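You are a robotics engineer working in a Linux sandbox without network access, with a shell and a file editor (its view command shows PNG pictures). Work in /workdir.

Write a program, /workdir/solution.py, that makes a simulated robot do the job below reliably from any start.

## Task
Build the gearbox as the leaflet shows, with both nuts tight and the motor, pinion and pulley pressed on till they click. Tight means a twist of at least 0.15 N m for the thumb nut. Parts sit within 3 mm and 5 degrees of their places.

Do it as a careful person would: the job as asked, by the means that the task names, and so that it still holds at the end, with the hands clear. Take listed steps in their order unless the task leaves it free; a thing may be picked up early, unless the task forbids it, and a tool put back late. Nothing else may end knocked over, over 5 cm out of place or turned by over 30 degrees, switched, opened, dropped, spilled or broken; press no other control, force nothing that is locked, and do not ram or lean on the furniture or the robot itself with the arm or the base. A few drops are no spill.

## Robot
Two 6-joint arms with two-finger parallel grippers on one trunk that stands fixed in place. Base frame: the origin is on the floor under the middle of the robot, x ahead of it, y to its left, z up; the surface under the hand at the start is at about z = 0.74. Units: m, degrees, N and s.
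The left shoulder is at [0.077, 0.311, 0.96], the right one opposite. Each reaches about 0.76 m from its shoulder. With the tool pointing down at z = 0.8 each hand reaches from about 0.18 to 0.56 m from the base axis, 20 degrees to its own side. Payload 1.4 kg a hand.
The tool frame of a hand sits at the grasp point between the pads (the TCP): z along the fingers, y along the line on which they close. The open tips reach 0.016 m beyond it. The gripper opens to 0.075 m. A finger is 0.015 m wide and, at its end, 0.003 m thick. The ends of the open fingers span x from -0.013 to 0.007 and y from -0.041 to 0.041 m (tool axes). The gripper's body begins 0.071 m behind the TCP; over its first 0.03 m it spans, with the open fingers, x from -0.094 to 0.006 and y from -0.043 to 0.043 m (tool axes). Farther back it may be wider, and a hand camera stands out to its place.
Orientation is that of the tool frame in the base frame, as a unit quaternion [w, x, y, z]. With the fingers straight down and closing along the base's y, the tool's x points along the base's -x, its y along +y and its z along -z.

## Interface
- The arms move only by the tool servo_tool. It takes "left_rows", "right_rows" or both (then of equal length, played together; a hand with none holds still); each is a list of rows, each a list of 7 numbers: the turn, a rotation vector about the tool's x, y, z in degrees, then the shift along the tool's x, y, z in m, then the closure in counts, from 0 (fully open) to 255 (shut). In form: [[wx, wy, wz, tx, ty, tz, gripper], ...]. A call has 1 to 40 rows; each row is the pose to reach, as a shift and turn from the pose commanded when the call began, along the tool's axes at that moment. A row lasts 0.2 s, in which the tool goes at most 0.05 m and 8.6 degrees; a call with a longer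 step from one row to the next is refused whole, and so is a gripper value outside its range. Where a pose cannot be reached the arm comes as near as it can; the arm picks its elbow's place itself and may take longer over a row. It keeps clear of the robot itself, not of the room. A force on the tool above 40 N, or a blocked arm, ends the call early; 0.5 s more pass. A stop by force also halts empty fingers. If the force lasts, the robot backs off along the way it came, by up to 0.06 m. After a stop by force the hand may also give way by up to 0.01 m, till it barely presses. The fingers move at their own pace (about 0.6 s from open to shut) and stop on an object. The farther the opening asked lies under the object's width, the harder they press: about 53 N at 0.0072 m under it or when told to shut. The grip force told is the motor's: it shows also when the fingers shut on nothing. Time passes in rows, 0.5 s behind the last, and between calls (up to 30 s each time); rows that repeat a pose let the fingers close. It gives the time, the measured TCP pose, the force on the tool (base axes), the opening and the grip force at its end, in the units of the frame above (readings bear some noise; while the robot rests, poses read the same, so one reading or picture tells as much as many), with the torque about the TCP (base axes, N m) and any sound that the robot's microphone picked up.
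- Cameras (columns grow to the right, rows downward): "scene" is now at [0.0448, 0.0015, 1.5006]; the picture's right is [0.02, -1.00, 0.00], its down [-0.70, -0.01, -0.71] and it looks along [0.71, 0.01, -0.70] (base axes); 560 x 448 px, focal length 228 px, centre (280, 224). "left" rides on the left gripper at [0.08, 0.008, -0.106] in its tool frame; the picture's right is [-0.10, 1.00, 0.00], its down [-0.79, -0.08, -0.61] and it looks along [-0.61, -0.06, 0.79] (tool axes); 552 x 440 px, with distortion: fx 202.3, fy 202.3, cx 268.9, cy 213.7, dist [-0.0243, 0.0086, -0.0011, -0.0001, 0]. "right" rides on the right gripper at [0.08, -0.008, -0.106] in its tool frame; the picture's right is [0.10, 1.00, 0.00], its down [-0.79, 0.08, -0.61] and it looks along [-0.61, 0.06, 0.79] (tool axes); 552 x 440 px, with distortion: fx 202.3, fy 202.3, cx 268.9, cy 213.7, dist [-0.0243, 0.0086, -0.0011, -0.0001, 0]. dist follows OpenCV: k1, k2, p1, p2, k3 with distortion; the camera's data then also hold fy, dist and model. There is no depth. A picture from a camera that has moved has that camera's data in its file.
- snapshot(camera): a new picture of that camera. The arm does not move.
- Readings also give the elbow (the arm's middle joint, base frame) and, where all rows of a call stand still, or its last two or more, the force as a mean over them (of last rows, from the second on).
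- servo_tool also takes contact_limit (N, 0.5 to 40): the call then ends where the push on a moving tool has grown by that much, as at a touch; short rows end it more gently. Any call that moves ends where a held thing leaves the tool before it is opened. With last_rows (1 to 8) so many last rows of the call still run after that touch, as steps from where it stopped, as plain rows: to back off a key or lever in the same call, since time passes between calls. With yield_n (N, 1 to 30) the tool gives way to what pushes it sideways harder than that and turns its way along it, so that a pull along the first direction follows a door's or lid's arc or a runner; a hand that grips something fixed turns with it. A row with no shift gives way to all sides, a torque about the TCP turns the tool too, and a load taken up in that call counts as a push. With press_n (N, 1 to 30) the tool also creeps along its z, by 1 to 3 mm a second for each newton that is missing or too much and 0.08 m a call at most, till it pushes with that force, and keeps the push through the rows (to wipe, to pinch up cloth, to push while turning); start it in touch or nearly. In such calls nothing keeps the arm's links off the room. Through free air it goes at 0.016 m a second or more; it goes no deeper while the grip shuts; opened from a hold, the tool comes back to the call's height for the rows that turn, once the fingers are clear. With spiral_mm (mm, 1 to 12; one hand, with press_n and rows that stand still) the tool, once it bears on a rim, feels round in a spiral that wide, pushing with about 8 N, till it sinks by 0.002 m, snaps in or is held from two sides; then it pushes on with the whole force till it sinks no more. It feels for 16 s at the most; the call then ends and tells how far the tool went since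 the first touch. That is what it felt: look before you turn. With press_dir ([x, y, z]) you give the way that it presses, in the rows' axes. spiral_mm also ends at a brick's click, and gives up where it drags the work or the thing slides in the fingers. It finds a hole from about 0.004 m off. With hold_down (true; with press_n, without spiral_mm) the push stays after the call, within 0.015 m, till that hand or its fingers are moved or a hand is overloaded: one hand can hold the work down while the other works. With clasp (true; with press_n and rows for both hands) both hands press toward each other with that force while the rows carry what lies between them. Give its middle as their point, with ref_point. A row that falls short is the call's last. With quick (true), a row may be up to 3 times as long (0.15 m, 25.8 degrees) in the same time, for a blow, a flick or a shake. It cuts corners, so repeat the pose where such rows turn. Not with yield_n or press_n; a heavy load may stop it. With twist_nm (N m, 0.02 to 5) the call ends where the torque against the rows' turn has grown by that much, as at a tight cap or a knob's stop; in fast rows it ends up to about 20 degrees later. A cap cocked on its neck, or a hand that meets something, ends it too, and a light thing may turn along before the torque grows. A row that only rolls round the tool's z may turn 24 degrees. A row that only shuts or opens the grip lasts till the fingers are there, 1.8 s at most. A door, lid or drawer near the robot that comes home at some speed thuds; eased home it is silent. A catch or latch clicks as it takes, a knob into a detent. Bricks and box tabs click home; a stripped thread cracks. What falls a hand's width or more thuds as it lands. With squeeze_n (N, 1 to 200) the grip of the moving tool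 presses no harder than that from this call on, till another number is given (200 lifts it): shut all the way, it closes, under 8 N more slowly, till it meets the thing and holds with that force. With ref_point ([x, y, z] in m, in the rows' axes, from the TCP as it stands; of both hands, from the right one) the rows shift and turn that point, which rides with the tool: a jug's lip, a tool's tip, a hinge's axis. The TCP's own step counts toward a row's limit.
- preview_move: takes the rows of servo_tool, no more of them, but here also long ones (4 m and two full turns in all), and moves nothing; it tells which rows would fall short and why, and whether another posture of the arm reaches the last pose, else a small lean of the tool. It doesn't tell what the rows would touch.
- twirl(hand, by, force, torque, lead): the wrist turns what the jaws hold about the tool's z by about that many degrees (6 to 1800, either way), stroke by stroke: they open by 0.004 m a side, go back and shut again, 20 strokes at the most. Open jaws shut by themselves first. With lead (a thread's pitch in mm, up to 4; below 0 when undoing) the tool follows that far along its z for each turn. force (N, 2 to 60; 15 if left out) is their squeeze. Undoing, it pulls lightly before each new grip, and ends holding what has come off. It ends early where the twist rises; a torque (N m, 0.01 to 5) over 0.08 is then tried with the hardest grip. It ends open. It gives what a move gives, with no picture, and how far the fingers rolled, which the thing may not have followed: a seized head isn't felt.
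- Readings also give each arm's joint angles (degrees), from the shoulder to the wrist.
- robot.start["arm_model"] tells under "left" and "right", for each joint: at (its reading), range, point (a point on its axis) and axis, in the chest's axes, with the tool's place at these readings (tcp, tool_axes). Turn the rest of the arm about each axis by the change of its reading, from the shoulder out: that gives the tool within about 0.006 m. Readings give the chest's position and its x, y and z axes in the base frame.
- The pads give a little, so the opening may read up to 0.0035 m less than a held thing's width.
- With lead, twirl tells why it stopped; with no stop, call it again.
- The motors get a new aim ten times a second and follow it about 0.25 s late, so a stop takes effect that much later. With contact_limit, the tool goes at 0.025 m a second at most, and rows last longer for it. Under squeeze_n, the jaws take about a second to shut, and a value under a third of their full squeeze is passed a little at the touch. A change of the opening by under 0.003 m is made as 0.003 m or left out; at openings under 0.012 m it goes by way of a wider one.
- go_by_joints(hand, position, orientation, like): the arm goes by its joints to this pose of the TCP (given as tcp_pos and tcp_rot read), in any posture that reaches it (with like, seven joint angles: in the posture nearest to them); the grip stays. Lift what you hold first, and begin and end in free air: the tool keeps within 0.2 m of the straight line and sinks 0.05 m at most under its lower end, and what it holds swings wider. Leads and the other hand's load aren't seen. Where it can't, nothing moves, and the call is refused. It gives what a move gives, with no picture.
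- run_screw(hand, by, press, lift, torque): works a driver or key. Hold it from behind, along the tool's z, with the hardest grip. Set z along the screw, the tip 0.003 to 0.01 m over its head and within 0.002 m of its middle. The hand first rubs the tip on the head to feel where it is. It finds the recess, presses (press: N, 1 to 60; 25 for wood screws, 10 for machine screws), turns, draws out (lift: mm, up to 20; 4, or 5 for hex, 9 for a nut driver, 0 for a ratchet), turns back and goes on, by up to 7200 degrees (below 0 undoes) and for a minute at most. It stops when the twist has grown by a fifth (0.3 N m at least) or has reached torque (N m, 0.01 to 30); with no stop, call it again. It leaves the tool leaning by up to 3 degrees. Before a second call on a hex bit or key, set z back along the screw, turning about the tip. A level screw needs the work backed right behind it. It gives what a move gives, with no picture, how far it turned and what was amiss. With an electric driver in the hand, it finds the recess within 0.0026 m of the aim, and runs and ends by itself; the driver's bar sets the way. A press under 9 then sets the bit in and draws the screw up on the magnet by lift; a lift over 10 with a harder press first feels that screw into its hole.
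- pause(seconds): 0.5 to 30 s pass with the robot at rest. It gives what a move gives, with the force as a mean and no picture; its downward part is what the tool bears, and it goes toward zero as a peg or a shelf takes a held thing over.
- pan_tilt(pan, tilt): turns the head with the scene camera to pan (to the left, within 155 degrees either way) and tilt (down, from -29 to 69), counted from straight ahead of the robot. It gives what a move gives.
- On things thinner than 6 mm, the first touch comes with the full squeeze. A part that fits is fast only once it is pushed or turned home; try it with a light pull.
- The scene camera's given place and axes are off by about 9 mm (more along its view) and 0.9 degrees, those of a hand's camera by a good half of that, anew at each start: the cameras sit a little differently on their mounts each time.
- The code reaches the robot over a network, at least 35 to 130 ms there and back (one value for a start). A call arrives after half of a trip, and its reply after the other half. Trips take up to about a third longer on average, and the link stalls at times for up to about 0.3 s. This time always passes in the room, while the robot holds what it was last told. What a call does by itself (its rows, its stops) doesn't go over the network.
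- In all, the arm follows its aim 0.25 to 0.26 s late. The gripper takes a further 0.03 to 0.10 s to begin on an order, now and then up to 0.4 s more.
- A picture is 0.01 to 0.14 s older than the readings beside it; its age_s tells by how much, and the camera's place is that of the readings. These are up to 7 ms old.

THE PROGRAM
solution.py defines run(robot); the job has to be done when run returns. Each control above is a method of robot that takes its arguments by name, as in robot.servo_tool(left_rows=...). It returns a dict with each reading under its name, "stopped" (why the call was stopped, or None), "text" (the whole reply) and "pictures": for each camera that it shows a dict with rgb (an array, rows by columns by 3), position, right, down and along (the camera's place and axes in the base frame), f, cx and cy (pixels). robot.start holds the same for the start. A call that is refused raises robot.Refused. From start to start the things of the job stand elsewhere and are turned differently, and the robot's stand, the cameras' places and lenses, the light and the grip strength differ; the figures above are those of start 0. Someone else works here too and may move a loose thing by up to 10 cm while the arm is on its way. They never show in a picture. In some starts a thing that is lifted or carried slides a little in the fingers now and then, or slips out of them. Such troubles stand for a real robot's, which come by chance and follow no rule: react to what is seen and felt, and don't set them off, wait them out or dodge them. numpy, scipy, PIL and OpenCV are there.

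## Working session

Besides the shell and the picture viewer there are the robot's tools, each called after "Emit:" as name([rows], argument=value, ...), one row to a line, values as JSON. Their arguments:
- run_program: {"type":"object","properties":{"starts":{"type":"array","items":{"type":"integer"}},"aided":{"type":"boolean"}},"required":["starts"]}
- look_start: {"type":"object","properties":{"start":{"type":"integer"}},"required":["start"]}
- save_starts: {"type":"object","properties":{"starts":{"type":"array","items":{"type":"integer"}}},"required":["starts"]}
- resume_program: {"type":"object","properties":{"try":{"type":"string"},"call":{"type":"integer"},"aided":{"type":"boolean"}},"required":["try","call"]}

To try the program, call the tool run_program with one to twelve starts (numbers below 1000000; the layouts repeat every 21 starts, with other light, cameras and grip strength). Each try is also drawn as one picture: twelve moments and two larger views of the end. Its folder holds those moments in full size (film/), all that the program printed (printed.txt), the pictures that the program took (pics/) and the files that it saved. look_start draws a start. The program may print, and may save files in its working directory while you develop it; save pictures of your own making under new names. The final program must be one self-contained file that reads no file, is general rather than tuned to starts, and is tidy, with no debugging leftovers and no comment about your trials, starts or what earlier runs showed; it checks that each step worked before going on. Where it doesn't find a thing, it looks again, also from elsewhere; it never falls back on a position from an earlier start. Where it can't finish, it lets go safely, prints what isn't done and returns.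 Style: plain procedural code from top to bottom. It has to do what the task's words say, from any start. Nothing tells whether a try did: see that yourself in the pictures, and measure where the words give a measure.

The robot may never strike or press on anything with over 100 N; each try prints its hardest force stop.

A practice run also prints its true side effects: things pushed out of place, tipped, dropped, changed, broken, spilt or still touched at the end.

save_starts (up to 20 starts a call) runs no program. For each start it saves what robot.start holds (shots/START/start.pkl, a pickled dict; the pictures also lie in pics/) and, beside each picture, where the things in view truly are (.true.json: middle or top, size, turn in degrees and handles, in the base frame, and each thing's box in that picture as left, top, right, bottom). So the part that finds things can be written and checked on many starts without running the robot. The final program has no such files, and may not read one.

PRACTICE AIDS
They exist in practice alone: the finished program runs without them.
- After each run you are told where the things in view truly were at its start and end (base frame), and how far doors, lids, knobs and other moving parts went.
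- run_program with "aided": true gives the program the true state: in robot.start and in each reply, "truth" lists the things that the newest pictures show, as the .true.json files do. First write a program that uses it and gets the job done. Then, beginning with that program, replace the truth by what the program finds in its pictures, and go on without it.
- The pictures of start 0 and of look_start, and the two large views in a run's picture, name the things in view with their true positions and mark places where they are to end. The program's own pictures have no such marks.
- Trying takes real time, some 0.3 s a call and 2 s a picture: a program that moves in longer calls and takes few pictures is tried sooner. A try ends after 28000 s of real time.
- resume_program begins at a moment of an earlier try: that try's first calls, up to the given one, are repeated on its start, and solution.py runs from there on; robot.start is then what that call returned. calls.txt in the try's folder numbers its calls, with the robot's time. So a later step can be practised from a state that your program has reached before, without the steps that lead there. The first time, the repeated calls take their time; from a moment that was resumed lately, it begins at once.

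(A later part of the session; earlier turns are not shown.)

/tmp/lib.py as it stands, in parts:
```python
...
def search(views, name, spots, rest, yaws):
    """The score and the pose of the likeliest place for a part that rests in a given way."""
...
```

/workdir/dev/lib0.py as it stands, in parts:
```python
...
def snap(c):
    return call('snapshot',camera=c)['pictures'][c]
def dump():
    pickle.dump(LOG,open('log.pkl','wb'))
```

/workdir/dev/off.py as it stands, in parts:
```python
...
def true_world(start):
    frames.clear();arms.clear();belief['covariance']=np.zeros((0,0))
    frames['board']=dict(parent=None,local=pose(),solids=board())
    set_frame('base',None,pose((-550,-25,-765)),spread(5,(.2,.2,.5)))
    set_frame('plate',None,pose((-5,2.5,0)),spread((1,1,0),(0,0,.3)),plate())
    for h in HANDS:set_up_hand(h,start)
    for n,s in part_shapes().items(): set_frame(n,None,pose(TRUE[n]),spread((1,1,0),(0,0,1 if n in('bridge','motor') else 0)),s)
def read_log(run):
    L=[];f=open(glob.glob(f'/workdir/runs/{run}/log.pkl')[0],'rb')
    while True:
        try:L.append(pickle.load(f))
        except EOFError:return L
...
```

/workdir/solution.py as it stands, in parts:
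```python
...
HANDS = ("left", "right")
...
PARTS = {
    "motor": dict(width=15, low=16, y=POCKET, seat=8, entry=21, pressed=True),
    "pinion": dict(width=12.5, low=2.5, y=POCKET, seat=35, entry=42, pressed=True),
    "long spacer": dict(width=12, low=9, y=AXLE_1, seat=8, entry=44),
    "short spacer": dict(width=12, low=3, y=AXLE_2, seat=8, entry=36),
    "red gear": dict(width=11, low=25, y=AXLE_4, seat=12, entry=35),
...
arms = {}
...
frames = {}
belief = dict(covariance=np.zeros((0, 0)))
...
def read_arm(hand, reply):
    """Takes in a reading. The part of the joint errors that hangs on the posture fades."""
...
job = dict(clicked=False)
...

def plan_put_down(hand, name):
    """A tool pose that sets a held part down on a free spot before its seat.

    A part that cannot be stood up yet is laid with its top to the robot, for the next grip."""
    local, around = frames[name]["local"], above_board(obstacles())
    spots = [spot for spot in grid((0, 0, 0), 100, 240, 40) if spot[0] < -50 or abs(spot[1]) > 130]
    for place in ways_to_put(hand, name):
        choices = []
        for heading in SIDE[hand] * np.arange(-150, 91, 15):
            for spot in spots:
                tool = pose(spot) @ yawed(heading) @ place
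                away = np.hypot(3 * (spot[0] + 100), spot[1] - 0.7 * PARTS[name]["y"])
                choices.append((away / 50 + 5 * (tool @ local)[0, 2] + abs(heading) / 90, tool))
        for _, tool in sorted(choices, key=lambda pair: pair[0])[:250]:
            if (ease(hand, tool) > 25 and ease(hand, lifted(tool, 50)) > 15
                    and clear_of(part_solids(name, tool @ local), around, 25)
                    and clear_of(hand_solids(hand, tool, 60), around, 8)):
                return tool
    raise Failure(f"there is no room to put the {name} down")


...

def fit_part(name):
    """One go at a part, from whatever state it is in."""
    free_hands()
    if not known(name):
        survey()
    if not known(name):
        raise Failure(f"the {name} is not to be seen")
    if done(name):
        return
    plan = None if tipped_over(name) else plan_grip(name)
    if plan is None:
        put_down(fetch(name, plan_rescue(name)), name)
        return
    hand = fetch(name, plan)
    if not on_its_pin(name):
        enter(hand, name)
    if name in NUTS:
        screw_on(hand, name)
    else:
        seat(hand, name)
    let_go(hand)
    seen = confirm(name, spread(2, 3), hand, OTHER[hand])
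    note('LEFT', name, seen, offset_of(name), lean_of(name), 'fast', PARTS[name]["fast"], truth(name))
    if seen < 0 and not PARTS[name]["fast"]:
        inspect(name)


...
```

```bash
cd /workdir; for s in 12 13 14 15 16; do echo "== $s"; awk '/===== pulley/,0' runs/013_start$s/dev.txt | cut -c1-200 | grep -a "=====\|press\|HEARD\|STOP\|LEFT\|wiggle"; done
```

```text
== 12
[583 1118 6258] ===== pulley right tilt 36 29.999999999999996 60 True
[600 1154 6399]    wiggle [-0.37 -2.75  1.36] F [0.2, 1.3, 2.1] M [0.01, -0.12, -0.04] lead [0.07 0.91 0.26 2.27 0.19 0.03] gap 34.9 57.5
[602 1156 6425]    press 9 [-0.66 -3.38  0.01] F [2.9, 0.8, 9.7] M [0.0, -0.17, 0.0] lead [ 0.06  3.75  1.64  4.72  1.   -0.06] gap 34.9 57.1
[603 1157 6436]    press 14 [-1.94 -4.45 -1.77] F [-0.9, -0.8, 12.8] M [0.06, -0.22, -0.03] lead [0.09 5.54 3.   6.99 1.88 0.1 ] gap 34.9 57.6
[604 1158 6446]    press 19 [-2.28 -3.94 -2.32] F [0.6, -0.9, 19.5] M [0.03, -0.22, -0.05] lead [0.53 7.16 4.01 7.   1.68 0.18] gap 34.9 57.2
[605 1159 6460]    press 24 [-3.48 -3.96 -4.06] F [-3.0, -4.1, 22.8] M [0.09, -0.34, 0.03] lead [0.96 8.75 4.97 7.2  1.71 0.15] gap 34.9 56.8
[606 1159 6476] HEARD snap
[606 1159 6476] STOP stopped in row 3 (right hand): the arm was blocked; the commanded pose is now the measured one []
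[606 1160 6476]    press 31 [-0.38 -0.62  0.09] F [2.7, 0.7, 4.7] M [-0.05, -0.03, -0.02] lead [0. 0. 0. 0. 0. 0.] gap 34.9 56.4
[613 1165 6509] LEFT pulley 1 [ 0.47 -0.08  0.22] [-0.23 -0.25] fast True err [-0.18  0.3   0.22] tilt 0 yaw -60.0
== 13
[588 1125 6461] ===== pulley right tilt 31 29.999999999999996 50 True
[604 1159 6609]    wiggle [-1.1  -1.16  1.19] F [3.7, 1.1, 1.5] M [0.01, -0.06, 0.05] lead [-0.04  1.03 -0.09  2.44  0.05  0.15] gap 34.8 56.8
[606 1161 6630]    press 9 [-1.31 -2.11 -0.81] F [-2.4, -1.8, 8.1] M [0.0, -0.04, 0.01] lead [0.03 3.15 2.34 3.55 0.46 0.06] gap 34.8 57.0
[607 1162 6647]    press 14 [-3.81 -2.23 -2.61] F [-4.8, -3.8, 12.0] M [0.09, -0.1, 0.03] lead [-0.07  5.23  2.96  6.03  0.93  0.09] gap 34.8 57.0
[608 1163 6661]    press 19 [-4.11 -1.64 -4.02] F [0.7, -1.4, 17.0] M [0.05, 0.0, 0.09] lead [0.03 6.96 3.75 7.17 0.95 0.03] gap 34.8 57.7
[609 1164 6676]    press 24 [-5.16 -1.85 -6.02] F [-2.6, -2.2, 21.1] M [-0.02, -0.06, -0.02] lead [0.31 8.35 4.96 6.79 0.98 0.11] gap 34.8 57.1
[610 1164 6700] HEARD snap
[610 1164 6700] STOP stopped in row 3 (right hand): the arm was blocked; the commanded pose is now the measured one []
[610 1166 6700]    press 31 [-0.88 -0.44 -0.67] F [0.3, -1.1, 3.1] M [-0.01, 0.01, 0.01] lead [0. 0. 0. 0. 0. 0.] gap 34.8 56.9
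[617 1172 6764] LEFT pulley 1 [0.07 0.15 0.09] [-0.2   0.08] fast True err [-0.44  0.1   0.09] tilt 0 yaw -71.0
== 14
[716 1550 7996] ===== pulley right tilt 31 29.999999999999996 50 True
[729 1578 8154]    wiggle [ 0.08 -1.36  0.9 ] F [-2.5, -1.1, 1.2] M [0.02, -0.08, -0.01] lead [ 0.03  0.67  0.65  1.69  0.06 -0.16] gap 34.7 55.2
[731 1580 8181]    press 9 [-0.62 -1.97 -0.84] F [-5.4, -2.1, 7.6] M [0.03, -0.12, -0.04] lead [-0.    2.76  3.26  2.6   0.4  -0.06] gap 34.7 55.1
[732 1581 8195]    press 14 [-2.56 -1.82 -2.56] F [-3.3, -1.4, 13.2] M [0.08, -0.13, 0.04] lead [-0.1   4.53  4.5   4.69  0.91 -0.02] gap 34.7 55.1
[733 1581 8209] HEARD snap
[733 1582 8209]    press 19 [-3.27 -1.51 -4.56] F [1.9, -0.5, 18.9] M [0.01, -0.04, 0.02] lead [ 0.01  6.38  4.96  6.11  0.95 -0.07] gap 34.7 55.5
[740 1588 8260] LEFT pulley 1 [ 0.06 -0.25  0.17] [-0.19 -0.14] fast True err [-0.48  0.14  0.17] tilt 0 yaw -70.0
== 15
[573 1090 6016] ===== pulley right tilt 31 29.999999999999996 60 True
[589 1124 6199]    wiggle [-0.87 -0.89  0.94] F [-2.0, -0.1, 1.2] M [0.06, -0.05, -0.03] lead [0.   0.6  0.58 1.71 0.51 0.12] gap 34.7 58.5
[591 1126 6229]    press 9 [-0.57 -1.64 -1.75] F [-0.3, 0.1, 7.2] M [-0.03, 0.03, -0.06] lead [ 0.08  2.93  2.25  3.54  1.15 -0.05] gap 34.7 58.5
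[592 1127 6243]    press 14 [-2.28 -1.18 -3.79] F [1.1, 0.7, 13.3] M [-0.01, 0.04, -0.02] lead [-0.06  4.62  3.42  5.58  1.82  0.02] gap 34.7 58.2
[593 1127 6257] HEARD snap
[593 1128 6257]    press 19 [-3.22 -2.4  -6.99] F [-3.7, -2.1, 16.6] M [0.03, -0.08, -0.01] lead [0.04 6.05 4.85 7.43 2.56 0.03] gap 34.7 58.4
[600 1133 6293] LEFT pulley 1 [ 0.02 -0.28  0.19] [-0.5  -0.46] fast True err [0.48 0.04 0.19] tilt 0 yaw -60.0
== 16
[518 1053 5574] ===== pulley right tilt 31 29.999999999999996 60 True
[536 1088 5710]    wiggle [-0.91 -0.92  8.11] F [-5.1, -2.6, 2.0] M [0.02, -0.03, -0.01] lead [0.1  1.2  0.69 1.33 0.5  0.04] gap 34.8 58.7
[539 1092 5757]    wiggle [-0.54  0.06  8.75] F [-1.4, 0.1, 3.6] M [0.01, -0.01, -0.03] lead [-0.01  1.17  0.85  1.34  0.41  0.03] gap 34.8 59.6
[542 1096 5812]    wiggle [-1.32  0.51  8.34] F [-5.3, -2.5, 1.3] M [0.06, -0.05, 0.0] lead [-0.07  1.32  0.49  1.6   0.46 -0.07] gap 34.8 59.1
[547 1104 5882]    wiggle [-1.08 -0.57  1.75] F [-0.5, -0.3, 0.7] M [0.09, -0.04, -0.01] lead [-0.06  0.65  0.67  1.63  0.18  0.04] gap 34.8 59.2
[549 1106 5907]    press 9 [-1.1  -0.96 -0.45] F [0.5, 0.2, 8.9] M [0.02, 0.05, 0.01] lead [0.05 3.02 2.34 3.4  1.12 0.07] gap 34.8 59.1
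[550 1107 5919]    press 14 [-2.87 -0.99 -2.33] F [-2.8, -2.2, 12.0] M [0.06, 0.03, 0.03] lead [-0.03  4.58  3.92  4.97  1.81  0.1 ] gap 34.8 58.7
[551 1107 5933] HEARD snap
[551 1108 5933]    press 19 [-4.15 -0.64 -4.84] F [0.0, -0.6, 17.9] M [0.12, -0.02, 0.05] lead [-0.17  6.19  5.18  7.04  2.3  -0.08] gap 34.8 59.3
[558 1114 5981] LEFT pulley 1 [ 0.06 -0.26  0.3 ] [-0.18 -0.06] fast True err [-0.45 -0.06  0.3 ] tilt 0 yaw -61.0
```

```bash
cd /workdir; for s in 12 13 14 15 16 17; do for n in first second; do echo "== $s $n"; awk "/===== $n nut/,/LEFT $n nut/" runs/013_start$s/dev.txt | grep -a "open \|tighten\|turned\|LEFT" | python3 -c "
import sys,re
L=sys.stdin.read().split('\n');out=[]
for l in L:
    if 'open' in l: out.append('\n open z%s yaw%s:'%(re.search(r'\[ *\S+ +\S+ +(\S+) *\] err',l).group(1),l.split('yaw')[-1]))
    elif 'tighten' in l: out.append('%d'%(100*float(re.search(r'M \[.*?, .*?, (.*?)\]',l).group(1))))
    elif 'turned' in l: out.append('t%d'%(100*float(re.search(r'M \[.*?, .*?, (.*?)\]',l).group(1))))
    elif 'LEFT' in l: out.append('=> yaw'+l.split('yaw')[-1])
print('\n'.join(' '.join(out).split('\n')[-4:]))
"; done; done
```

```text
== 12 first
 open z0.71 yaw -151.0: t4 
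 open z0.28 yaw 65.0: 7 6 4 10 9 6 11 7 12 10 8 5 4 5 4 4 3 10 6 5 3 9 9 11 9 6 13 11 6 11 8 4 11 17 4 9 
 open z0.3 yaw -77.0: t14 
 open z0.16 yaw -85.0: 17 44 => yaw -91.0
== 12 second
 open z0.88 yaw -80.0: t10 
 open z0.51 yaw 159.0: t6 
 open z0.27 yaw 39.0: 7 1 4 5 4 9 11 7 8 5 7 13 13 8 7 12 5 9 10 10 10 10 3 10 7 4 5 9 4 11 
 open z-0.02 yaw -80.0: 10 12 14 16 32 34 38 39 38 48 => yaw -118.0
== 13 first
 open z1.02 yaw -2.0: t4 
 open z0.69 yaw -146.0: t6 
 open z0.27 yaw 71.0: 5 -1 6 7 9 11 8 13 1 10 10 9 8 7 7 10 12 11 11 10 1 13 11 10 7 6 8 7 5 10 10 12 6 15 17 17 
 open z0.1 yaw -73.0: 26 22 33 34 40 28 26 39 39 23 18 36 37 52 => yaw -99.0
== 13 second
 open z0.67 yaw -80.0: t8 
 open z0.33 yaw 160.0: t9 
 open z-0.03 yaw 40.0: 7 11 8 7 9 11 10 10 8 8 7 11 10 10 13 11 13 11 4 13 12 10 9 7 11 9 10 5 7 12 
 open z-0.26 yaw -80.0: 10 7 12 16 14 27 23 26 31 38 43 => yaw -121.0
== 14 first
 open z0.49 yaw 9.0: t6 
 open z0.33 yaw -71.0: 
 open z0.49 yaw -80.0: t20 
 open z-0.1 yaw -80.0: 27 42 32 42 47 => yaw -98.0
== 14 second
 open z0.83 yaw -79.0: t7 
 open z0.4 yaw 161.0: t8 
 open z0.08 yaw 41.0: 9 8 5 7 7 9 9 5 10 11 6 11 7 5 10 6 6 6 12 5 12 5 10 5 5 10 8 5 5 3 
 open z-0.26 yaw -79.0: 10 7 8 7 13 24 16 23 38 42 45 => yaw -121.0
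== 15 first
 open z1.13 yaw 7.0: t7 
 open z0.79 yaw -136.0: t5 
 open z0.36 yaw 77.0: t6 
 open z0.07 yaw -68.0: 24 22 25 37 32 14 18 31 33 44 => yaw -86.0
== 15 second
 open z0.57 yaw -104.0: t10 
 open z0.2 yaw 126.0: 4 7 5 6 3 6 6 4 0 5 5 4 4 8 11 7 7 9 6 10 9 3 10 10 16 6 6 3 7 4 5 4 
 open z-0.11 yaw 1.0: 8 6 13 8 3 12 9 8 8 5 10 9 7 12 9 10 10 5 12 7 12 12 9 9 23 15 3 26 25 20 24 22 
 open z-0.43 yaw -112.0: 15 21 28 37 40 49 => yaw -121.0
== 16 first
 open z1.11 yaw 13.0: t8 
 open z0.79 yaw -133.0: t8 
 open z0.34 yaw 81.0: t12 
 open z-0.03 yaw -64.0: 11 13 9 17 32 14 24 28 28 48 => yaw -87.0
== 16 second
 open z1.03 yaw -142.0: t5 
 open z0.62 yaw 97.0: t9 
 open z0.37 yaw -24.0: t11 
 open z0.02 yaw -106.0: 19 34 33 48 => yaw -118.0
== 17 first
 open z1.16 yaw 1.0: t4 
 open z0.8 yaw -141.0: t8 
 open z0.34 yaw 75.0: t12 
 open z-0.02 yaw -70.0: 20 11 21 25 27 32 48 => yaw -96.0
== 17 second
```

```bash
cd /workdir; awk '/===== bridge/,/LEFT bridge/' runs/013_start14/dev.txt | cut -c1-210 | grep -av "watch" | head -90
```

```text
[253 449 2114] ===== bridge right tilt 52 58.23851152687401 None False
[257 462 2147]       unseen right [('pinion', 0.29, 17.0)]
[257 462 2147]    settle [ 0.07 -0.93 -2.96] [-0.15  0.13 -0.3 ]
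[258 464 2169]    settle [-0.8  -3.02 -3.31] [-0.28  0.59 -0.22]
[259 465 2179]    settle [-2.84  0.07 -3.43] [-0.15  0.44  0.22]
[260 467 2194]    settle [-1.87 -1.   -1.63] [-0.48  0.61 -0.14]
[261 469 2210]    settle [ 0.7   0.28 -0.69] [-0.24 -0.13 -0.08]
[261 469 2210] pick [100.3    2.48   9.81] off [-0.66 -0.34  0.67]
[262 470 2224] gap 0.0 39.6
[262 470 2224] FAILURE the fingers missed the bridge 
[272 490 2292]    seek bridge [('0.29', 0, [137.0, 5.0, 3.0]), ('-0.45', 0, [-7.0, 3.0, 52.0])]
[272 490 2294]    seek bridge [('0.29', 0, [137.0, 5.0, 3.0]), ('-0.45', 0, [-7.0, 3.0, 52.0])]
[272 490 2295]    try bridge 0.29 0.60 tip 1 yaw -21 [134.05   4.67   2.26] err [ 9.05  4.67 -5.74] tilt 5 yaw -114.0
[272 490 2295] inspect bridge 4 True [134.05   4.67   2.26] tip 1 yaw -21 err [ 9.05  4.67 -5.74] tilt 5 yaw -114.0
[272 490 2295]    plan value -inf
[272 490 2300]    plan value -1.1
[272 490 2300] ===== bridge right tilt 52 65.1880945046309 None False
[274 512 2339]    refit ('right',) bridge 0.35 187 [  0.31 182.  ] [-1.46 10.97  0.04]
[274 512 2339] FAILURE the bridge is not where it was 
[282 531 2386]    seek bridge [('0.30', 0, [125.0, 3.0, 13.0]), ('-0.44', 0, [-8.0, 7.0, 55.0])]
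[282 531 2389]    seek bridge [('0.30', 0, [125.0, 3.0, 13.0]), ('-0.44', 0, [-8.0, 7.0, 55.0])]
[282 531 2390]    try bridge 0.30 0.59 tip 0 yaw -20 [122.     2.8   12.68] err [-3.    2.8   4.68] tilt 5 yaw -114.0
[282 531 2390] inspect bridge 4 True [122.     2.8   12.68] tip 0 yaw -20 err [-3.    2.8   4.68] tilt 5 yaw -114.0
[282 531 2390]    plan value -inf
[282 531 2396]    plan value 5.8
[282 531 2396] ===== bridge right tilt 52 68.24287377414777 None False
[284 554 2430]    refit ('right',) bridge 0.36 195 [  0.45 189.  ] [ 2.49  4.67 -0.03]
[284 554 2430] FAILURE the bridge is not where it was 
[292 573 2479]    seek bridge [('0.30', 0, [126.0, 5.0, 13.0]), ('-0.39', 0, [-11.0, 7.0, 53.0])]
[292 573 2481]    seek bridge [('0.30', 0, [125.0, 2.0, 13.0]), ('-0.39', 0, [-11.0, 7.0, 53.0])]
[292 573 2482]    try bridge 0.30 0.58 tip 1 yaw -21 [122.45   2.27  12.18] err [-2.55  2.27  4.18] tilt 5 yaw -114.0
[292 573 2482] inspect bridge 4 True [122.45   2.27  12.18] tip 1 yaw -21 err [-2.55  2.27  4.18] tilt 5 yaw -114.0
[292 573 2482]    plan value -inf
[292 573 2488]    plan value 4.1
[292 573 2488] ===== bridge right tilt 52 80.0579598694965 None False
[294 599 2527]    refit ('right',) bridge 0.39 185 [  0.54 191.  ] [-1.6  -4.76  0.  ]
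[294 599 2527] FAILURE the bridge is not where it was 
[300 615 2558]       unseen left [('motor', 0.33, 29.0)]
[302 619 2575]    seek bridge [('0.30', 0, [125.0, 3.0, 13.0]), ('-0.46', 0, [-6.0, 6.0, 53.0])]
[302 619 2576]    seek bridge [('0.30', 0, [125.0, 3.0, 13.0]), ('-0.46', 0, [-6.0, 6.0, 53.0])]
[302 619 2577]    try bridge 0.30 0.59 tip 0 yaw -20 [122.01   2.63  12.5 ] err [-2.99  2.63  4.5 ] tilt 5 yaw -114.0
[302 619 2577] inspect bridge 4 True [122.01   2.63  12.5 ] tip 0 yaw -20 err [-2.99  2.63  4.5 ] tilt 5 yaw -114.0
[302 619 2577]    plan value -inf
[302 619 2582]    plan value 4.4
[302 619 2582] ===== bridge right tilt 52 79.68026182173305 None False
[304 640 2626]    refit ('right',) bridge 0.43 191 [  0.6 197. ] [-1.72 -5.41 -0.02]
[306 644 2634]       unseen right [('bridge', 0.32, 163.0)]
[306 644 2635]    refit ('right',) bridge 0.32 163 [  0.51 140.  ] [ 4.61 14.97  0.03]
[306 644 2635] FAILURE the bridge is not where it was 
[314 662 2695]    seek bridge [('0.29', 0, [137.0, 8.0, 3.0]), ('-0.39', 0, [-12.0, 7.0, 54.0])]
[314 662 2697]    seek bridge [('0.28', 0, [142.0, 23.0, 3.0]), ('-0.39', 0, [-12.0, 7.0, 54.0])]
[314 662 2698]    try bridge 0.28 0.48 tip 1 yaw -21 [139.58  25.48   3.84] err [14.58 25.48 -4.16] tilt 5 yaw -114.0
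[314 662 2698] inspect bridge 4 True [139.58  25.48   3.84] tip 1 yaw -21 err [14.58 25.48 -4.16] tilt 5 yaw -114.0
[314 662 2698]    plan value -inf
[314 662 2703]    plan value -8.0
[314 662 2703] ===== bridge right tilt 52 65.58907048345772 None False
[316 685 2750]    refit ('right',) bridge 0.42 189 [  0.49 200.  ] [-0.33 -4.96  0.02]
[316 685 2750] FAILURE the bridge is not where it was 
[319 694 2770] FAILURE the way of the right hand is blocked 
[327 711 2822]    seek bridge [('0.31', 0, [125.0, 4.0, 13.0]), ('-0.39', 0, [-12.0, 1.0, 53.0])]
[327 711 2824]    seek bridge [('0.31', 0, [125.0, 4.0, 13.0]), ('-0.39', 0, [-12.0, 1.0, 53.0])]
[327 711 2825]    try bridge 0.31 0.64 tip 1 yaw -21 [122.1    2.35  12.17] err [-2.9   2.35  4.17] tilt 5 yaw -114.0
[327 711 2825] inspect bridge 4 True [122.1    2.35  12.17] tip 1 yaw -21 err [-2.9   2.35  4.17] tilt 5 yaw -114.0
[327 711 2825]    plan value -inf
[327 711 2830]    plan value 4.4
[327 711 2830] ===== bridge right tilt 52 80.5433138988637 None False
[329 736 2881]    refit ('right',) bridge 0.37 198 [  0.58 188.  ] [ 1.87  6.03 -0.02]
[331 740 2893]    refit ('right',) bridge 0.46 145 [  0.54 130.  ] [ 1.73  6.42 -0.01]
[331 740 2893]    settle [-2.08  2.99  0.77] [0.19 0.52 0.27]
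[332 742 2902]    settle [-0.24  1.2   2.25] [ 0.13  0.12 -0.03]
[333 744 2907]    settle [-0.25 -0.06 -0.37] [0.11 0.06 0.11]
[333 744 2907] pick [124.3    8.2    9.32] off [0.22 0.1  0.38]
[334 745 2917] gap 21.5 54.5
[335 747 2928] put down [-106.59  -52.41   17.42] 75.00000000000014 tilt 51 1.2411582205192748
[337 753 2956]    settle [ 1.47  3.49 -9.23] [ 0.69 -0.74  0.38]
[338 755 2968]    settle [-2.71 -0.13 -1.14] [0.13 0.32 0.16]
[347 780 3042]       unseen right [('bridge', 0.17, 210.0)]
[350 791 3068]       unseen left [('bridge', 0.2, 297.0)]
[350 791 3070]    seek bridge [('0.60', 0, [-92.0, -8.0, 3.0]), ('-0.09', 0, [-2.0, 5.0, 51.0])]
[350 791 3072]    try bridge 0.60 0.97 tip 0 yaw -13 [-93.16  -6.81   2.5 ] err [-0.16  0.19  0.5 ] tilt 0 yaw -103.0
[350 791 3072] inspect bridge 3 True [-93.16  -6.81   2.5 ] tip 0 yaw -13 err [-0.16  0.19  0.5 ] tilt 0 yaw -103.0
[350 791 3072]    plan value 45.0
[350 791 3072] ===== bridge left tilt 45 -89.99999999999999 -90 True
[356 808 3118]    settle [ 0.59 -0.71 -0.55] [ 0.07  0.01 -0.1 ]
[356 808 3118] pick [-93.14  -6.81  -0.06] off [-0.61  0.73  0.55]
[357 810 3144] gap 20.8 54.3
[362 815 3185]    held 1 [-1.48  0.46 15.51] tilt [0.21 0.23] yaw -0.4 in hand [ 6.96  0.02 17.14] 44.7 err [-0.01  0.39  0.04] tilt 0 yaw -91.0
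[362 815 3185]    settle [ 1.48 -0.46  4.49] [ 0.23 -0.21  0.45]
[363 818 3198]    settle [ 3.11 -1.13  1.85] [-0.33 -0.95  0.04]
[364 820 3205]    settle [-0.59 -0.11 -2.45] [-0.13  0.4  -0.17]
```

```bash
cd /workdir; awk '/open 12/,/LEFT first nut/' runs/013_start14/dev.txt | cut -c1-210 | grep -av "watch" | head -50; echo; awk '/===== second nut/,0' runs/013_start17/dev.txt | cut -c1-230 | grep -av "watch" | head -50
```

```text
[486 1084 5067]      open 12 [0.11 0.04 1.25] err [-0.41 -0.57  0.25] tilt 0 yaw -75.0
[489 1096 5144]    turned [0.11 0.04 1.25] F [-10.9, -0.2, -0.3] M [0.18, 0.06, 0.05] lead [-0.3   0.01  0.07 -0.72 -1.07 -0.29] gap 22.8 14.5
[491 1098 5153]       unseen left [('blue gear', 0.18, 20.0), ('yellow gear', 0.13, 18.0)]
[491 1098 5153]      open 13 [0.11 0.05 0.85] err [-0.42 -0.55  0.85] tilt 0 yaw 145.0
[494 1109 5219]    turned [0.11 0.05 0.85] F [-8.7, -1.3, -1.3] M [0.1, 0.05, 0.06] lead [-0.3   0.09 -0.41 -0.59 -1.15 -0.58] gap 22.8 10.3
[496 1110 5226]       unseen left [('blue gear', 0.07, 18.0), ('yellow gear', 0.12, 19.0)]
[496 1110 5226]      open 14 [0.11 0.06 0.49] err [-1.42 -0.55  0.49] tilt 0 yaw 9.0
[499 1122 5280]    turned [0.11 0.06 0.49] F [-8.9, -0.9, -1.0] M [0.08, 0.08, 0.06] lead [-0.39  0.14 -0.48 -0.57 -1.15 -1.06] gap 22.4 10.6
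[501 1123 5287]       unseen left [('motor', 0.29, 14.0), ('blue gear', 0.07, 18.0), ('yellow gear', 0.12, 19.0)]
[501 1123 5287]      open 15 [0.11 0.08 0.33] err [-1.41 -0.53  0.33] tilt 0 yaw -71.0
[504 1130 5338] STOP stopped in row 16 (left hand): the held thing left the tool; the commanded pose is now the measured one []
[504 1134 5338] FAILURE the left arm was stopped at the first nut 
[506 1137 5362]    plan value 34.9
[506 1137 5362] ===== first nut left tilt 36 -9.999999999999998 -20 True
[514 1156 5398]    settle [ 0.48  0.42 -0.26] [ 0.04 -0.2  -0.07]
[514 1156 5398] pick [-5.46 95.38 53.14] off [-0.42 -0.42  0.27]
[515 1158 5406] gap 22.4 55.4
[518 1165 5524] STOP stopped in row 19 (left hand): the held thing left the tool; the commanded pose is now the measured one []
[518 1170 5524] FAILURE the first nut has slipped out 
[530 1191 5561]       unseen right [('second sleeve', 0.35, 27.0)]
[530 1191 5563]    seek first nut [('0.29', 0, [46.0, 76.0, 7.0]), ('0.29', 90, [28.0, 77.0, 20.0]), ('0.25', 90, [40.0, 72.0, 12.0]), ('0.30', 180, [49.0, 76.0, 7.0]), ('0.24', 0, [-5.0, 94.0, 60.0])]
[532 1197 5575]       unseen left [('first nut', 0.05, 30.0)]
[534 1200 5583]       unseen left [('first nut', 0.05, 68.0)]
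[534 1200 5584]    seek first nut [('0.49', 0, [36.0, 64.0, 7.0]), ('0.46', 90, [26.0, 70.0, 20.0]), ('0.43', 90, [22.0, 45.0, 20.0]), ('0.47', 180, [37.0, 63.0, 7.0]), ('0.42', 0, [-6.0, 95.0, 60.0])]
[534 1200 5585]    try first nut 0.49 0.13 tip 0 yaw -0 [33.51 64.09  7.  ] err [ 37.51 -30.91 -53.  ] tilt 0 yaw -78.0
[534 1200 5586]    try first nut 0.47 0.34 tip 179 yaw 176 [37.6  63.47  6.61] err [ 41.6  -31.53 -53.39] tilt 0 yaw -78.0
[534 1200 5587]    try first nut 0.46 0.23 tip 91 yaw 27 [22.34 69.26 20.01] err [ 26.34 -25.74 -39.99] tilt 0 yaw -78.0
[534 1200 5588]    try first nut 0.43 0.24 tip 91 yaw -144 [20.34 44.94 19.37] err [ 24.34 -50.06 -40.63] tilt 0 yaw -78.0
[534 1200 5589]    try first nut 0.42 0.74 tip 0 yaw -0 [-5.26 94.91 59.64] err [-1.26 -0.09 -0.36] tilt 0 yaw -78.0
[534 1200 5589] inspect first nut 6 True [-5.26 94.91 59.64] tip 0 yaw -0 err [-1.26 -0.09 -0.36] tilt 0 yaw -78.0
[534 1200 5593]    plan value 34.4
[534 1200 5593] ===== first nut left tilt 36 -9.999999999999998 -20 True
[538 1218 5628]       unseen left [('pinion', 0.15, 16.0)]
[540 1222 5634]    settle [0.31 0.92 1.34] [-0.15 -0.05  0.21]
[540 1222 5634] pick [-5.29 94.96 52.69] off [-0.29 -0.95 -1.33]
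[541 1223 5642] gap 22.1 55.2
[545 1234 5782]       unseen left [('first sleeve', 0.22, 24.0)]
[545 1234 5782]    refit ('left',) first nut 0.57 38 [ 0.57 37.  ] [-0.08  0.04 -0.03]
[545 1234 5782]    first turn 45 -85 [0.63 1.04 0.72] F [-9.3, 1.2, -1.2] M [0.04, 0.05, 0.2] lead [-0.26  0.72 -0.6   1.06 -0.58 -1.16] gap 22.8 16.1
[547 1236 5803]      open 0 [ 0.48 -0.02  0.49] err [-0.04  0.39  0.49] tilt 0 yaw -80.0
[550 1248 5885]    turned [ 0.48 -0.02  0.49] F [-10.5, -0.1, 0.5] M [0.02, 0.07, 0.2] lead [-0.16  0.79 -0.79  0.52 -0.52 -1.1 ] gap 22.8 11.7
[552 1249 5895]    refit ('left',) first nut 0.57 71 [ 0.63 71.  ] [-0.29  0.17  0.04]
[552 1249 5895]      open 1 [ 0.39 -0.01 -0.1 ] err [ 0.88  0.41 -0.1 ] tilt 0 yaw -80.0
[555 1256 5930]    tighten 4 head 42.0 [ 0.39 -0.01 -0.1 ] F [2.7, -2.4, -1.8] M [0.18, 0.1, 0.27] lead [-0.04 -1.25  0.32 -0.47 -0.51 -1.28] gap 22.1 55.2
[556 1257 5945]    tighten 8 head 38.4 [ 0.39 -0.01 -0.1 ] F [10.8, -8.0, -0.9] M [0.38, 0.15, 0.42] lead [-0.06 -1.13  0.04 -0.03 -0.88 -1.58] gap 22.1 54.7
[557 1258 5957]    tighten 12 head 34.8 [ 0.39 -0.01 -0.1 ] F [6.3, -4.4, -1.3] M [0.19, 0.08, 0.32] lead [-0.05 -1.36  0.49 -0.5  -0.84 -2.05] gap 22.1 55.2
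[558 1259 5970]    tighten 16 head 30.9 [ 0.39 -0.01 -0.1 ] F [7.5, -5.2, -1.4] M [0.06, 0.12, 0.42] lead [-0.06 -1.66  1.07 -1.02 -0.9  -2.17] gap 22.1 55.1
[559 1260 5981]    tighten 20 head 27.0 [ 0.39 -0.01 -0.1 ] F [6.7, -4.7, -1.9] M [0.19, 0.12, 0.47] lead [-0.12 -1.39  0.53 -0.5  -1.05 -2.25] gap 22.4 54.7
[562 1263 5996]       unseen left [('blue gear', 0.33, 61.0)]
[563 1263 6000]       unseen right [('bridge', 0.17, 15.0)]

[394 774 4237] ===== second nut right tilt 31 29.999999999999996 20 True
[397 786 4259]       unseen left [('pinion', 0.22, 13.0)]
[398 786 4262]    refit ('right',) second nut 0.68 73 [ 0.66 73.  ] [-0.18 -0.14  0.  ]
[400 789 4269]    refit ('right',) second nut 0.69 77 [ 0.71 76.  ] [-0.08 -0.22  0.  ]
[400 789 4269]    settle [ 0.77 -0.05  2.95] [ 0.04 -0.67 -0.1 ]
[401 791 4274]    settle [3.41 2.37 3.8 ] [ 0.21 -0.38 -0.17]
[402 793 4277]    settle [-1.35 -0.55  0.48] [-0.09  0.04  0.03]
[402 793 4277] pick [ -95.18 -169.84   -0.  ] off [ 1.33  0.52 -0.48]
[403 794 4282] gap 21.1 56.1
[407 800 4310]       unseen left [('pinion', 0.16, 12.0)]
[407 800 4311]    refit ('right', 'left') second nut 0.61 73 [ 0.69 74.  ] [-0.1   0.15  0.14]
[407 800 4311]    held 1 [ 0.02  0.67 17.71] tilt [-0.85 -0.45] yaw 20.2 in hand [ 8.71  0.08 19.53] 30.6 err [ 1.42 -2.07 -0.29] tilt 1 yaw -100.0
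[407 800 4311]    settle [-0.02 -0.67 -2.71] [-0.45  0.85 -0.19]
[408 803 4322]    settle [ 1.17 -0.7   4.17] [ 0.07 -0.25 -0.01]
[409 805 4329]    settle [0.86 1.46 1.39] [-0.1  -0.04 -0.04]
[411 807 4348] STOP stopped in row 7 (right hand): the held thing left the tool; the commanded pose is now the measured one []
[411 809 4348] FAILURE the second nut has slipped out 
[423 829 4401]    seek second nut [('0.24', 0, [-17.0, -75.0, 60.0]), ('0.19', 90, [-11.0, -78.0, 65.0]), ('0.20', 90, [-9.0, -78.0, 65.0]), ('0.24', 180, [-17.0, -75.0, 60.0]), ('-0.00', 0, [-11.0, -84.0, 62.0])]
[426 842 4427]       unseen left [('second nut', 0.32, 61.0)]
[429 856 4454]       unseen right [('second nut', 0.28, 97.0)]
[431 860 4464]       unseen right [('second nut', 0.08, 90.0)]
[431 860 4466]    seek second nut [('0.32', 0, [-10.0, -76.0, 60.0]), ('0.40', 90, [-10.0, -78.0, 65.0]), ('0.37', 90, [-12.0, -76.0, 65.0]), ('0.28', 180, [-8.0, -75.0, 60.0]), ('0.17', 0, [-12.0, -84.0, 62.0])]
[431 860 4467]    try second nut 0.40 0.77 tip 90 yaw 130 [ -9.85 -77.46  65.05] err [ 0.15 -0.46  0.05] tilt 90 yaw -145.0
[431 860 4469]    try second nut 0.37 0.57 tip 89 yaw 46 [-12.18 -74.49  64.86] err [-2.18  2.51 -0.14] tilt 90 yaw -145.0
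[431 860 4470]    try second nut 0.32 0.40 tip 0 yaw -0 [ -9.77 -77.84  60.84] err [ 0.23 -0.84 -4.16] tilt 90 yaw -145.0
[431 860 4471]    try second nut 0.28 0.29 tip 177 yaw -179 [ -8.57 -80.2   62.21] err [ 1.43 -3.2  -2.79] tilt 90 yaw -145.0
[431 860 4471] inspect second nut 7 True [ -9.85 -77.46  65.05] tip 90 yaw 130 err [ 0.15 -0.46  0.05] tilt 90 yaw -145.0
[431 860 4472]    plan value 24.1
[431 860 4472] ===== second nut left tilt 52 -53.91042747435608 None False
[436 884 4523]       unseen left [('white gear', 0.29, 42.0)]
[436 884 4523]    settle [ 0.08  0.28 -0.93] [-0.04  0.17 -0.14]
[436 884 4523] pick [ -5.75 -83.14  65.03] off [-0.14 -0.31  0.92]
[437 886 4535] gap 22.4 56.2
[438 888 4547] put down [-105.15  -82.14   17.97] -149.99999999999997 tilt 35 3.3456485281397903
[440 895 4574]    settle [ 0.52  0.85 -8.72] [ 0.12 -0.66 -0.43]
[441 897 4581]    settle [-0.31  0.82 -0.88] [ 0.1   0.33 -0.45]
[451 922 4654]    seek second nut [('0.68', 0, [-101.0, -79.0, 7.0]), ('0.41', 90, [-103.0, -79.0, 12.0]), ('0.41', 90, [-105.0, -78.0, 12.0]), ('0.63', 180, [-101.0, -79.0, 7.0]), ('-0.59', 0, [-8.0, -88.0, 60.0])]
[451 922 4655]    try second nut 0.68 0.62 tip 0 yaw -0 [-100.6   -78.74    7.  ] err [-0.6   0.26 -0.  ] tilt 0 yaw -176.0
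[451 922 4656]    try second nut 0.63 0.74 tip 179 yaw 177 [-100.49  -79.05   10.35] err [-0.49 -0.05  3.35] tilt 0 yaw -176.0
[451 922 4656] inspect second nut 3 True [-100.49  -79.05   10.35] tip 179 yaw 177 err [-0.49 -0.05  3.35] tilt 0 yaw -176.0
[451 922 4659]    plan value 25.6
[451 922 4659] ===== second nut left tilt 52 -19.717032518707924 None False
[454 939 4689]    refit ('left',) second nut 0.68 73 [ 0.69 75.  ] [ 0.5  -0.31 -0.  ]
[456 942 4697]    refit ('left',) second nut 0.48 77 [ 0.58 78.  ] [ 2.9  -1.22  0.01]
[456 942 4697]    settle [ 0.1  -0.02  1.19] [-0.43 -0.12  0.06]
[456 942 4697] pick [-100.63  -79.01   17.38] off [-0.07 -0.08 -1.15]
[457 944 4703] gap 22.1 56.0
[458 946 4718] FAILURE there is no room to put the second nut down 
[459 952 4744] FAILURE there is no room to put the second nut down 
[460 957 4766] FAILURE there is no room to put the second nut down 
```

```bash
cd /workdir; cat dev/rec.py; cat dev/ref.py | head -60; for s in 12 13 14 15 16 17; do grep -a -B2 "===== bridge" runs/013_start$s/dev.txt | head -3 | cut -c1-150; done
```

```text
# rec.py RUN : replays a run's own solution.py on its log and records the filter's top-level events
import sys,glob,pickle,os,copy,numpy as np
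from PIL import Image
d=glob.glob(f'/workdir/runs/{sys.argv[1]}')[0]
L=[];f=open(d+'/log.pkl','rb')
while True:
    try:L.append(pickle.load(f))
    except EOFError:break
os.makedirs('/tmp/rp'+sys.argv[1],exist_ok=True);os.chdir('/tmp/rp'+sys.argv[1])
G={'__name__':'x'};exec(compile(open(d+'/solution.py').read(),'sol','exec'),G)
files={c:sorted(glob.glob(f'{d}/pics/*_{c}.png'),key=lambda f:int(os.path.basename(f).split('_')[0]))[1:] for c in('left','right','scene')}
EV=[];depth=[0];PIC={}
class R:
    class Refused(Exception):pass
    start=L[0][2];i=0
    def __getattr__(s,n):
        def f(**k):
            R.i+=1;m,kk,r,_=L[R.i];assert m==n,(R.i,m,n)
            r=dict(r);r.pop('wall',0)
            for c in list(r.get('pictures',{})):
                PIC[R.i]=files[c].pop(0);r['pictures']=dict(r['pictures']);r['pictures'][c]=dict(r['pictures'][c],rgb=np.array(Image.open(PIC[R.i]).convert('RGB')))
            if n!='snapshot' and not depth[0]: EV.append(('reply',R.i,()))
            return r
        return f
def wrap(n):
    g=G[n]
    def w(*a):
        if not depth[0]: EV.append((n,R.i,copy.deepcopy(a[:4] if n=='set_frame' else a if n!='set_up' else ())+((len(a)>4,) if n=='set_frame' else ())))
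        depth[0]+=1
        try: return g(*a)
        finally:
            depth[0]-=1
            if n=='set_up': EV.append(('state',R.i,copy.deepcopy((G['frames'],G['belief'],G['arms']))))
    G[n]=w
for n in('set_up','look','confirm','set_frame','take_hold','attach','doubt','lose','constrain'): wrap(n)
try:G['run'](R())
except BaseException as e:print(repr(e))
pickle.dump((EV,PIC),open(d+'/events.pkl','wb'));print(sys.argv[1],len(EV),R.i,len(L))
# re-filters a run's recorded events with the current src.  usage: from ref import *; go(run,until,hook)
import os;os.environ.setdefault('SRC','a-i')
from off import *
import off
exec(open('/workdir/dev/common.py').read().split('def note_status')[0])
VERB=[0]
off.note=lambda *a: VERB[0] and print('      ',*a)
off.call=lambda *a,**k:0
off.note_misses=lambda *a:0
def events(run):
    EV,PIC=pickle.load(open(f'/workdir/runs/{run}/events.pkl','rb'));out=[]
    for n,i,a in EV:
        if run<'013' and n=='confirm':
            if out[-1][0]=='confirm' and out[-1][2][0]==a[1] and out[-1][2][2]!=a[0] and len(out[-1][2])==3: out[-1]=(n,out[-1][1],out[-1][2]+(a[0],));continue
            a=(a[1],a[2],a[0])
        if run<'013' and n=='set_frame' and a[0]=='motor': a=(a[0],a[1],a[2]@yawed(90),*a[3:])
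        out.append((n,i,a))
    return out,PIC
def go(run,until=1e9,hook=None,before=None):
    L=read_log(run);EV,PIC=events(run)
    for n,i,a in EV:
        if i>=until: break
        if n=='set_up': continue
        if n=='state':
            for d,s in zip((frames,belief,arms),a): d.clear();d.update(s)
            frames['board']['solids']=board();frames['plate']['solids']=plate()
            for h in HANDS:
                frames[h]['solids']=palm(SIDE[h])
                for s in(-1,1): frames[h,s]['solids']=finger(s)
        elif n=='reply':
            for h in HANDS: read_arm(h,L[i][2])
        elif n=='set_frame': set_frame(*a[:4],SHAPES[a[0]] if a[4] else None)
        elif n in('look','confirm'):
            def tp(c):
                j=next(j for j in range(i+1,len(L)) if L[j][0]=='snapshot' and L[j][1]['camera']==c);r=L[j][2]
                job['truth']=r.get('truth',[])+[t for t in seen if t['name'] not in [u['name'] for u in r.get('truth',[])]];seen[:]=job['truth']
                return dict(r['pictures'][c],rgb=np.array(Image.open(PIC[j]).convert('RGB')),index=j+1)
            off.take_picture=tp;seen=[]
            lk=off.look;got=[];m={h:where(h) for h in HANDS}
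            off.look=lambda h:got.append((h,lk(h))) or got[-1][1]
            if before: before(i+2,n,a)
            res=getattr(off,n)(*a);off.look=lk
            for k,(h,v) in enumerate(got[:2]):
                if hook: hook(i+2+k,h,v,where(h)[:3,3]-m[h][:3,3],res if n=='confirm' else None)
        else: getattr(off,n)(*a)
def line(i,h,v,moved,res):
    held=[n for n in PARTS if frames[n]['parent'] in HANDS]
    print(i,h,'ok ' if v['sound'] else 'BAD',*['%.2f/%d'%agreement([v],n) for n in('board','plate')],'moved',moved,'eye z %.0f'%v['eye'][2,3],res if res is not None else '',*[(n,'%.2f/%d'%agreement([v],n),truth(n)) for n in held])
if __name__=='__main__':
    lo,hi=map(int,sys.argv[2:4]);VERB[0]=len(sys.argv)>4
    go(sys.argv[1],hi,lambda i,*a:i>=lo and line(i,*a))
[265 480 2238] LEFT second sleeve 1 [-0.13  0.17  0.17] [-0.44  0.02] fast False err [ 0.06 -0.45  0.16] tilt 0 yaw -80.0
[265 480 2238]    plan value 20.6
[265 480 2238] ===== bridge left tilt 48 -89.99999999999999 -90 True
[259 470 2030] LEFT second sleeve 1 [-0.33 -0.2   0.11] [-0.35 -0.04] fast False err [ 0.04 -0.31  0.11] tilt 0 yaw -81.0
[259 470 2031]    plan value 30.4
[259 470 2031] ===== bridge left tilt 48 -89.99999999999999 -90 True
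[253 449 2110]    plan value -inf
[253 449 2114]    plan value -0.5
[253 449 2114] ===== bridge right tilt 52 58.23851152687401 None False
[264 480 2192] LEFT second sleeve 1 [-0.16  0.09  0.06] [-0.52 -0.14] fast False err [ 0.24 -0.6   0.06] tilt 0 yaw -90.0
[264 480 2192]    plan value 35.3
[264 480 2192] ===== bridge left tilt 48 -89.99999999999999 -90 True
[261 466 2071] LEFT second sleeve 1 [-0.15  0.02  0.2 ] [-0.51  0.08] fast False err [0.15 0.26 0.2 ] tilt 0 yaw -82.0
[261 466 2071]    plan value 24.0
[261 466 2071] ===== bridge left tilt 48 -89.99999999999999 -90 True
[261 461 2243] LEFT second sleeve 1 [ 0.06 -0.24  0.29] [-0.54  0.07] fast False err [-0.59  0.07  0.29] tilt 0 yaw -92.0
[261 461 2243]    plan value 25.1
[261 461 2243] ===== bridge left tilt 48 -89.99999999999999 -90 True
```

```bash
cd /workdir; cat dev/m2.py; cat dev/y7.py; ls runs/013_start17/pics | wc -l; ls runs/013_start17/pics | sed -n '400,410p'
```

```text
# m2.py RUN cols scale crop logindex[:crop]...   (the last snapshot at or before that note number; negative crop size centres on bright/none)
import sys,glob,pickle,os
from PIL import Image,ImageDraw
run,cols,k,crop=sys.argv[1],int(sys.argv[2]),float(sys.argv[3]),eval(sys.argv[4])
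d=glob.glob(f'/workdir/runs/{run}')[0]
L=[];f=open(d+'/log.pkl','rb')
while True:
    try:L.append(pickle.load(f))
    except EOFError:break
snaps=[i for i,x in enumerate(L) if x[0]=='snapshot']
ims=[]
for n in sys.argv[5:]:
    c=crop
    if ':' in n: n,c=n.split(':');c=eval(c)
    i=max(j for j in snaps if j<int(n));cam=L[i][1]['camera']
    fs=[f for f in sorted(glob.glob(f'{d}/pics/*_{cam}.png'),key=lambda f:int(os.path.basename(f).split('_')[0]))][1:]
    f=fs[sum(1 for x in L[1:i] if cam in x[2].get('pictures',{}))]
    im=Image.open(f).convert('RGB')
    if 'scene' not in f: im=im.rotate(180)
    if c: im=im.crop(c)
    im=im.resize((int(im.width*k),int(im.height*k)),Image.BICUBIC);ImageDraw.Draw(im).text((2,2),'%d %s'%(i+1,cam),fill=(255,0,255));ims.append(im)
w,h=max(i.width for i in ims),max(i.height for i in ims)
W=Image.new('RGB',(w*cols,h*((len(ims)+cols-1)//cols)))
for j,i in enumerate(ims):W.paste(i,(j%cols*w,j//cols*h))
W.save('/tmp/a.png')
# y7.py RUN idx:crop ... draws the re-filtered looks
from ref import *
run=sys.argv[1];cols=int(sys.argv[2]);k=int(sys.argv[3]);want={int(a.split(':')[0]):eval(a.split(':')[1]) for a in sys.argv[4:]};ims=[]
def hook(i,h,v,moved,res):
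    if i in want: line(i,h,v,moved,res);ims.append(draw(v,v['edges'],k,want[i]))
go(run,max(want),hook);save(ims,cols)
312
```

```bash
cd /workdir/dev; cat > snap.py <<'E'
# snap.py RUN : replays a run's own solution.py on its log and keeps the state at the start of some functions
import sys,glob,pickle,os,copy,numpy as np
from PIL import Image
d=glob.glob(f'/workdir/runs/{sys.argv[1]}')[0]
L=[];f=open(d+'/log.pkl','rb')
while True:
    try:L.append(pickle.load(f))
    except EOFError:break
os.makedirs('/tmp/rp'+sys.argv[1],exist_ok=True);os.chdir('/tmp/rp'+sys.argv[1])
G={'__name__':'x'};exec(compile(open(d+'/solution.py').read(),'sol','exec'),G)
files={c:sorted(glob.glob(f'{d}/pics/*_{c}.png'),key=lambda f:int(os.path.basename(f).split('_')[0]))[1:] for c in('left','right','scene')}
PIC={};ST=[]
class R:
    class Refused(Exception):pass
    start=L[0][2];i=0
    def __getattr__(s,n):
        def f(**k):
            R.i+=1;m,kk,r,_=L[R.i];assert m==n,(R.i,m,n)
            r=dict(r);r.pop('wall',0)
            for c in list(r.get('pictures',{})):
                PIC[R.i]=files[c].pop(0);r['pictures']=dict(r['pictures']);r['pictures'][c]=dict(r['pictures'][c],rgb=np.array(Image.open(PIC[R.i]).convert('RGB')))
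            return r
        return f
def wrap(n):
    g=G[n]
    def w(*a,**k):
        fr={x:dict(y,solids=list(y['solids'])) for x,y in G['frames'].items()}
        ST.append((n,R.i+1,a if n!='inspect' else a[:1],fr,G['belief']['covariance'].astype(np.float64).copy(),copy.deepcopy(G['arms']),copy.deepcopy(G['PARTS'])))
        return g(*a,**k)
    G[n]=w
for n in('fit_part','put_down','inspect','travel','survey','look','confirm'): wrap(n)
try:G['run'](R())
except BaseException as e:print(repr(e))
pickle.dump((ST,PIC),open(d+'/states.pkl','wb'));print(sys.argv[1],len(ST),R.i,len(L))
E
cat > st.py <<'E'
# loads a kept state into the current src
import os;os.environ.setdefault('SRC','a-i')
from off import *
import off
exec(open('/workdir/dev/common.py').read().split('def note_status')[0])
off.truth=truth;off.lean_of=lean_of;off.note=lambda *a:print('  ',*a);off.note_misses=lambda *a:0
_C={}
def load(run,kind,index):
    if run not in _C: _C.clear();_C[run]=pickle.load(open(f'/workdir/runs/{run}/states.pkl','rb'))+(read_log(run),)
    ST,PIC,L=_C[run]
    n,i,a,fr,cov,ar,pa=next(s for s in ST if s[0]==kind and s[1]>=index)
    frames.clear();frames.update({x:dict(y,solids=list(y['solids'])) for x,y in fr.items()});belief['covariance']=cov.copy()
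    import copy;arms.clear();arms.update(copy.deepcopy(ar))
    for k in PARTS: PARTS[k].update(tried=pa[k]['tried'],fast=pa[k]['fast'])
    job['reply']=L[i-1][2];job['i']=i
    def tp(c):
        j=next(j for j in range(job['i'],len(L)) if L[j][0]=='snapshot' and L[j][1]['camera']==c);r=L[j][2];job['i']=j+1
        for h in HANDS: read_arm(h,next(L[m][2] for m in range(j,-1,-1) if L[m][0]!='snapshot'))
        job['truth']=r.get('truth',[])
        return dict(r['pictures'][c],rgb=np.array(Image.open(PIC[j]).convert('RGB')))
    off.take_picture=tp;off.call=lambda *a,**k:0
    return i,a
E
export OMP_NUM_THREADS=1; (python3 snap.py 013_start14 & python3 snap.py 013_start17; wait) | tail; ls -la ../runs/013_start1[47]/states.pkl
```

```text
At the bridge: the bridge is not where it was.
At the bridge: the bridge is not where it was.
At the bridge: the bridge is not where it was.
At the bridge: the bridge is not where it was.
At the bridge: the bridge is not where it was.
At the bridge: the way of the right hand is blocked.
At the first nut: the left arm was stopped at the first nut.
At the first nut: the first nut has slipped out.
The gearbox is built.
013_start14 512 741 742
-rw-r--r-- 1 agent agent 89175872 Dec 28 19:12 ../runs/013_start14/states.pkl
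-rw-r--r-- 1 agent agent 60009371 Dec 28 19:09 ../runs/013_start17/states.pkl
```

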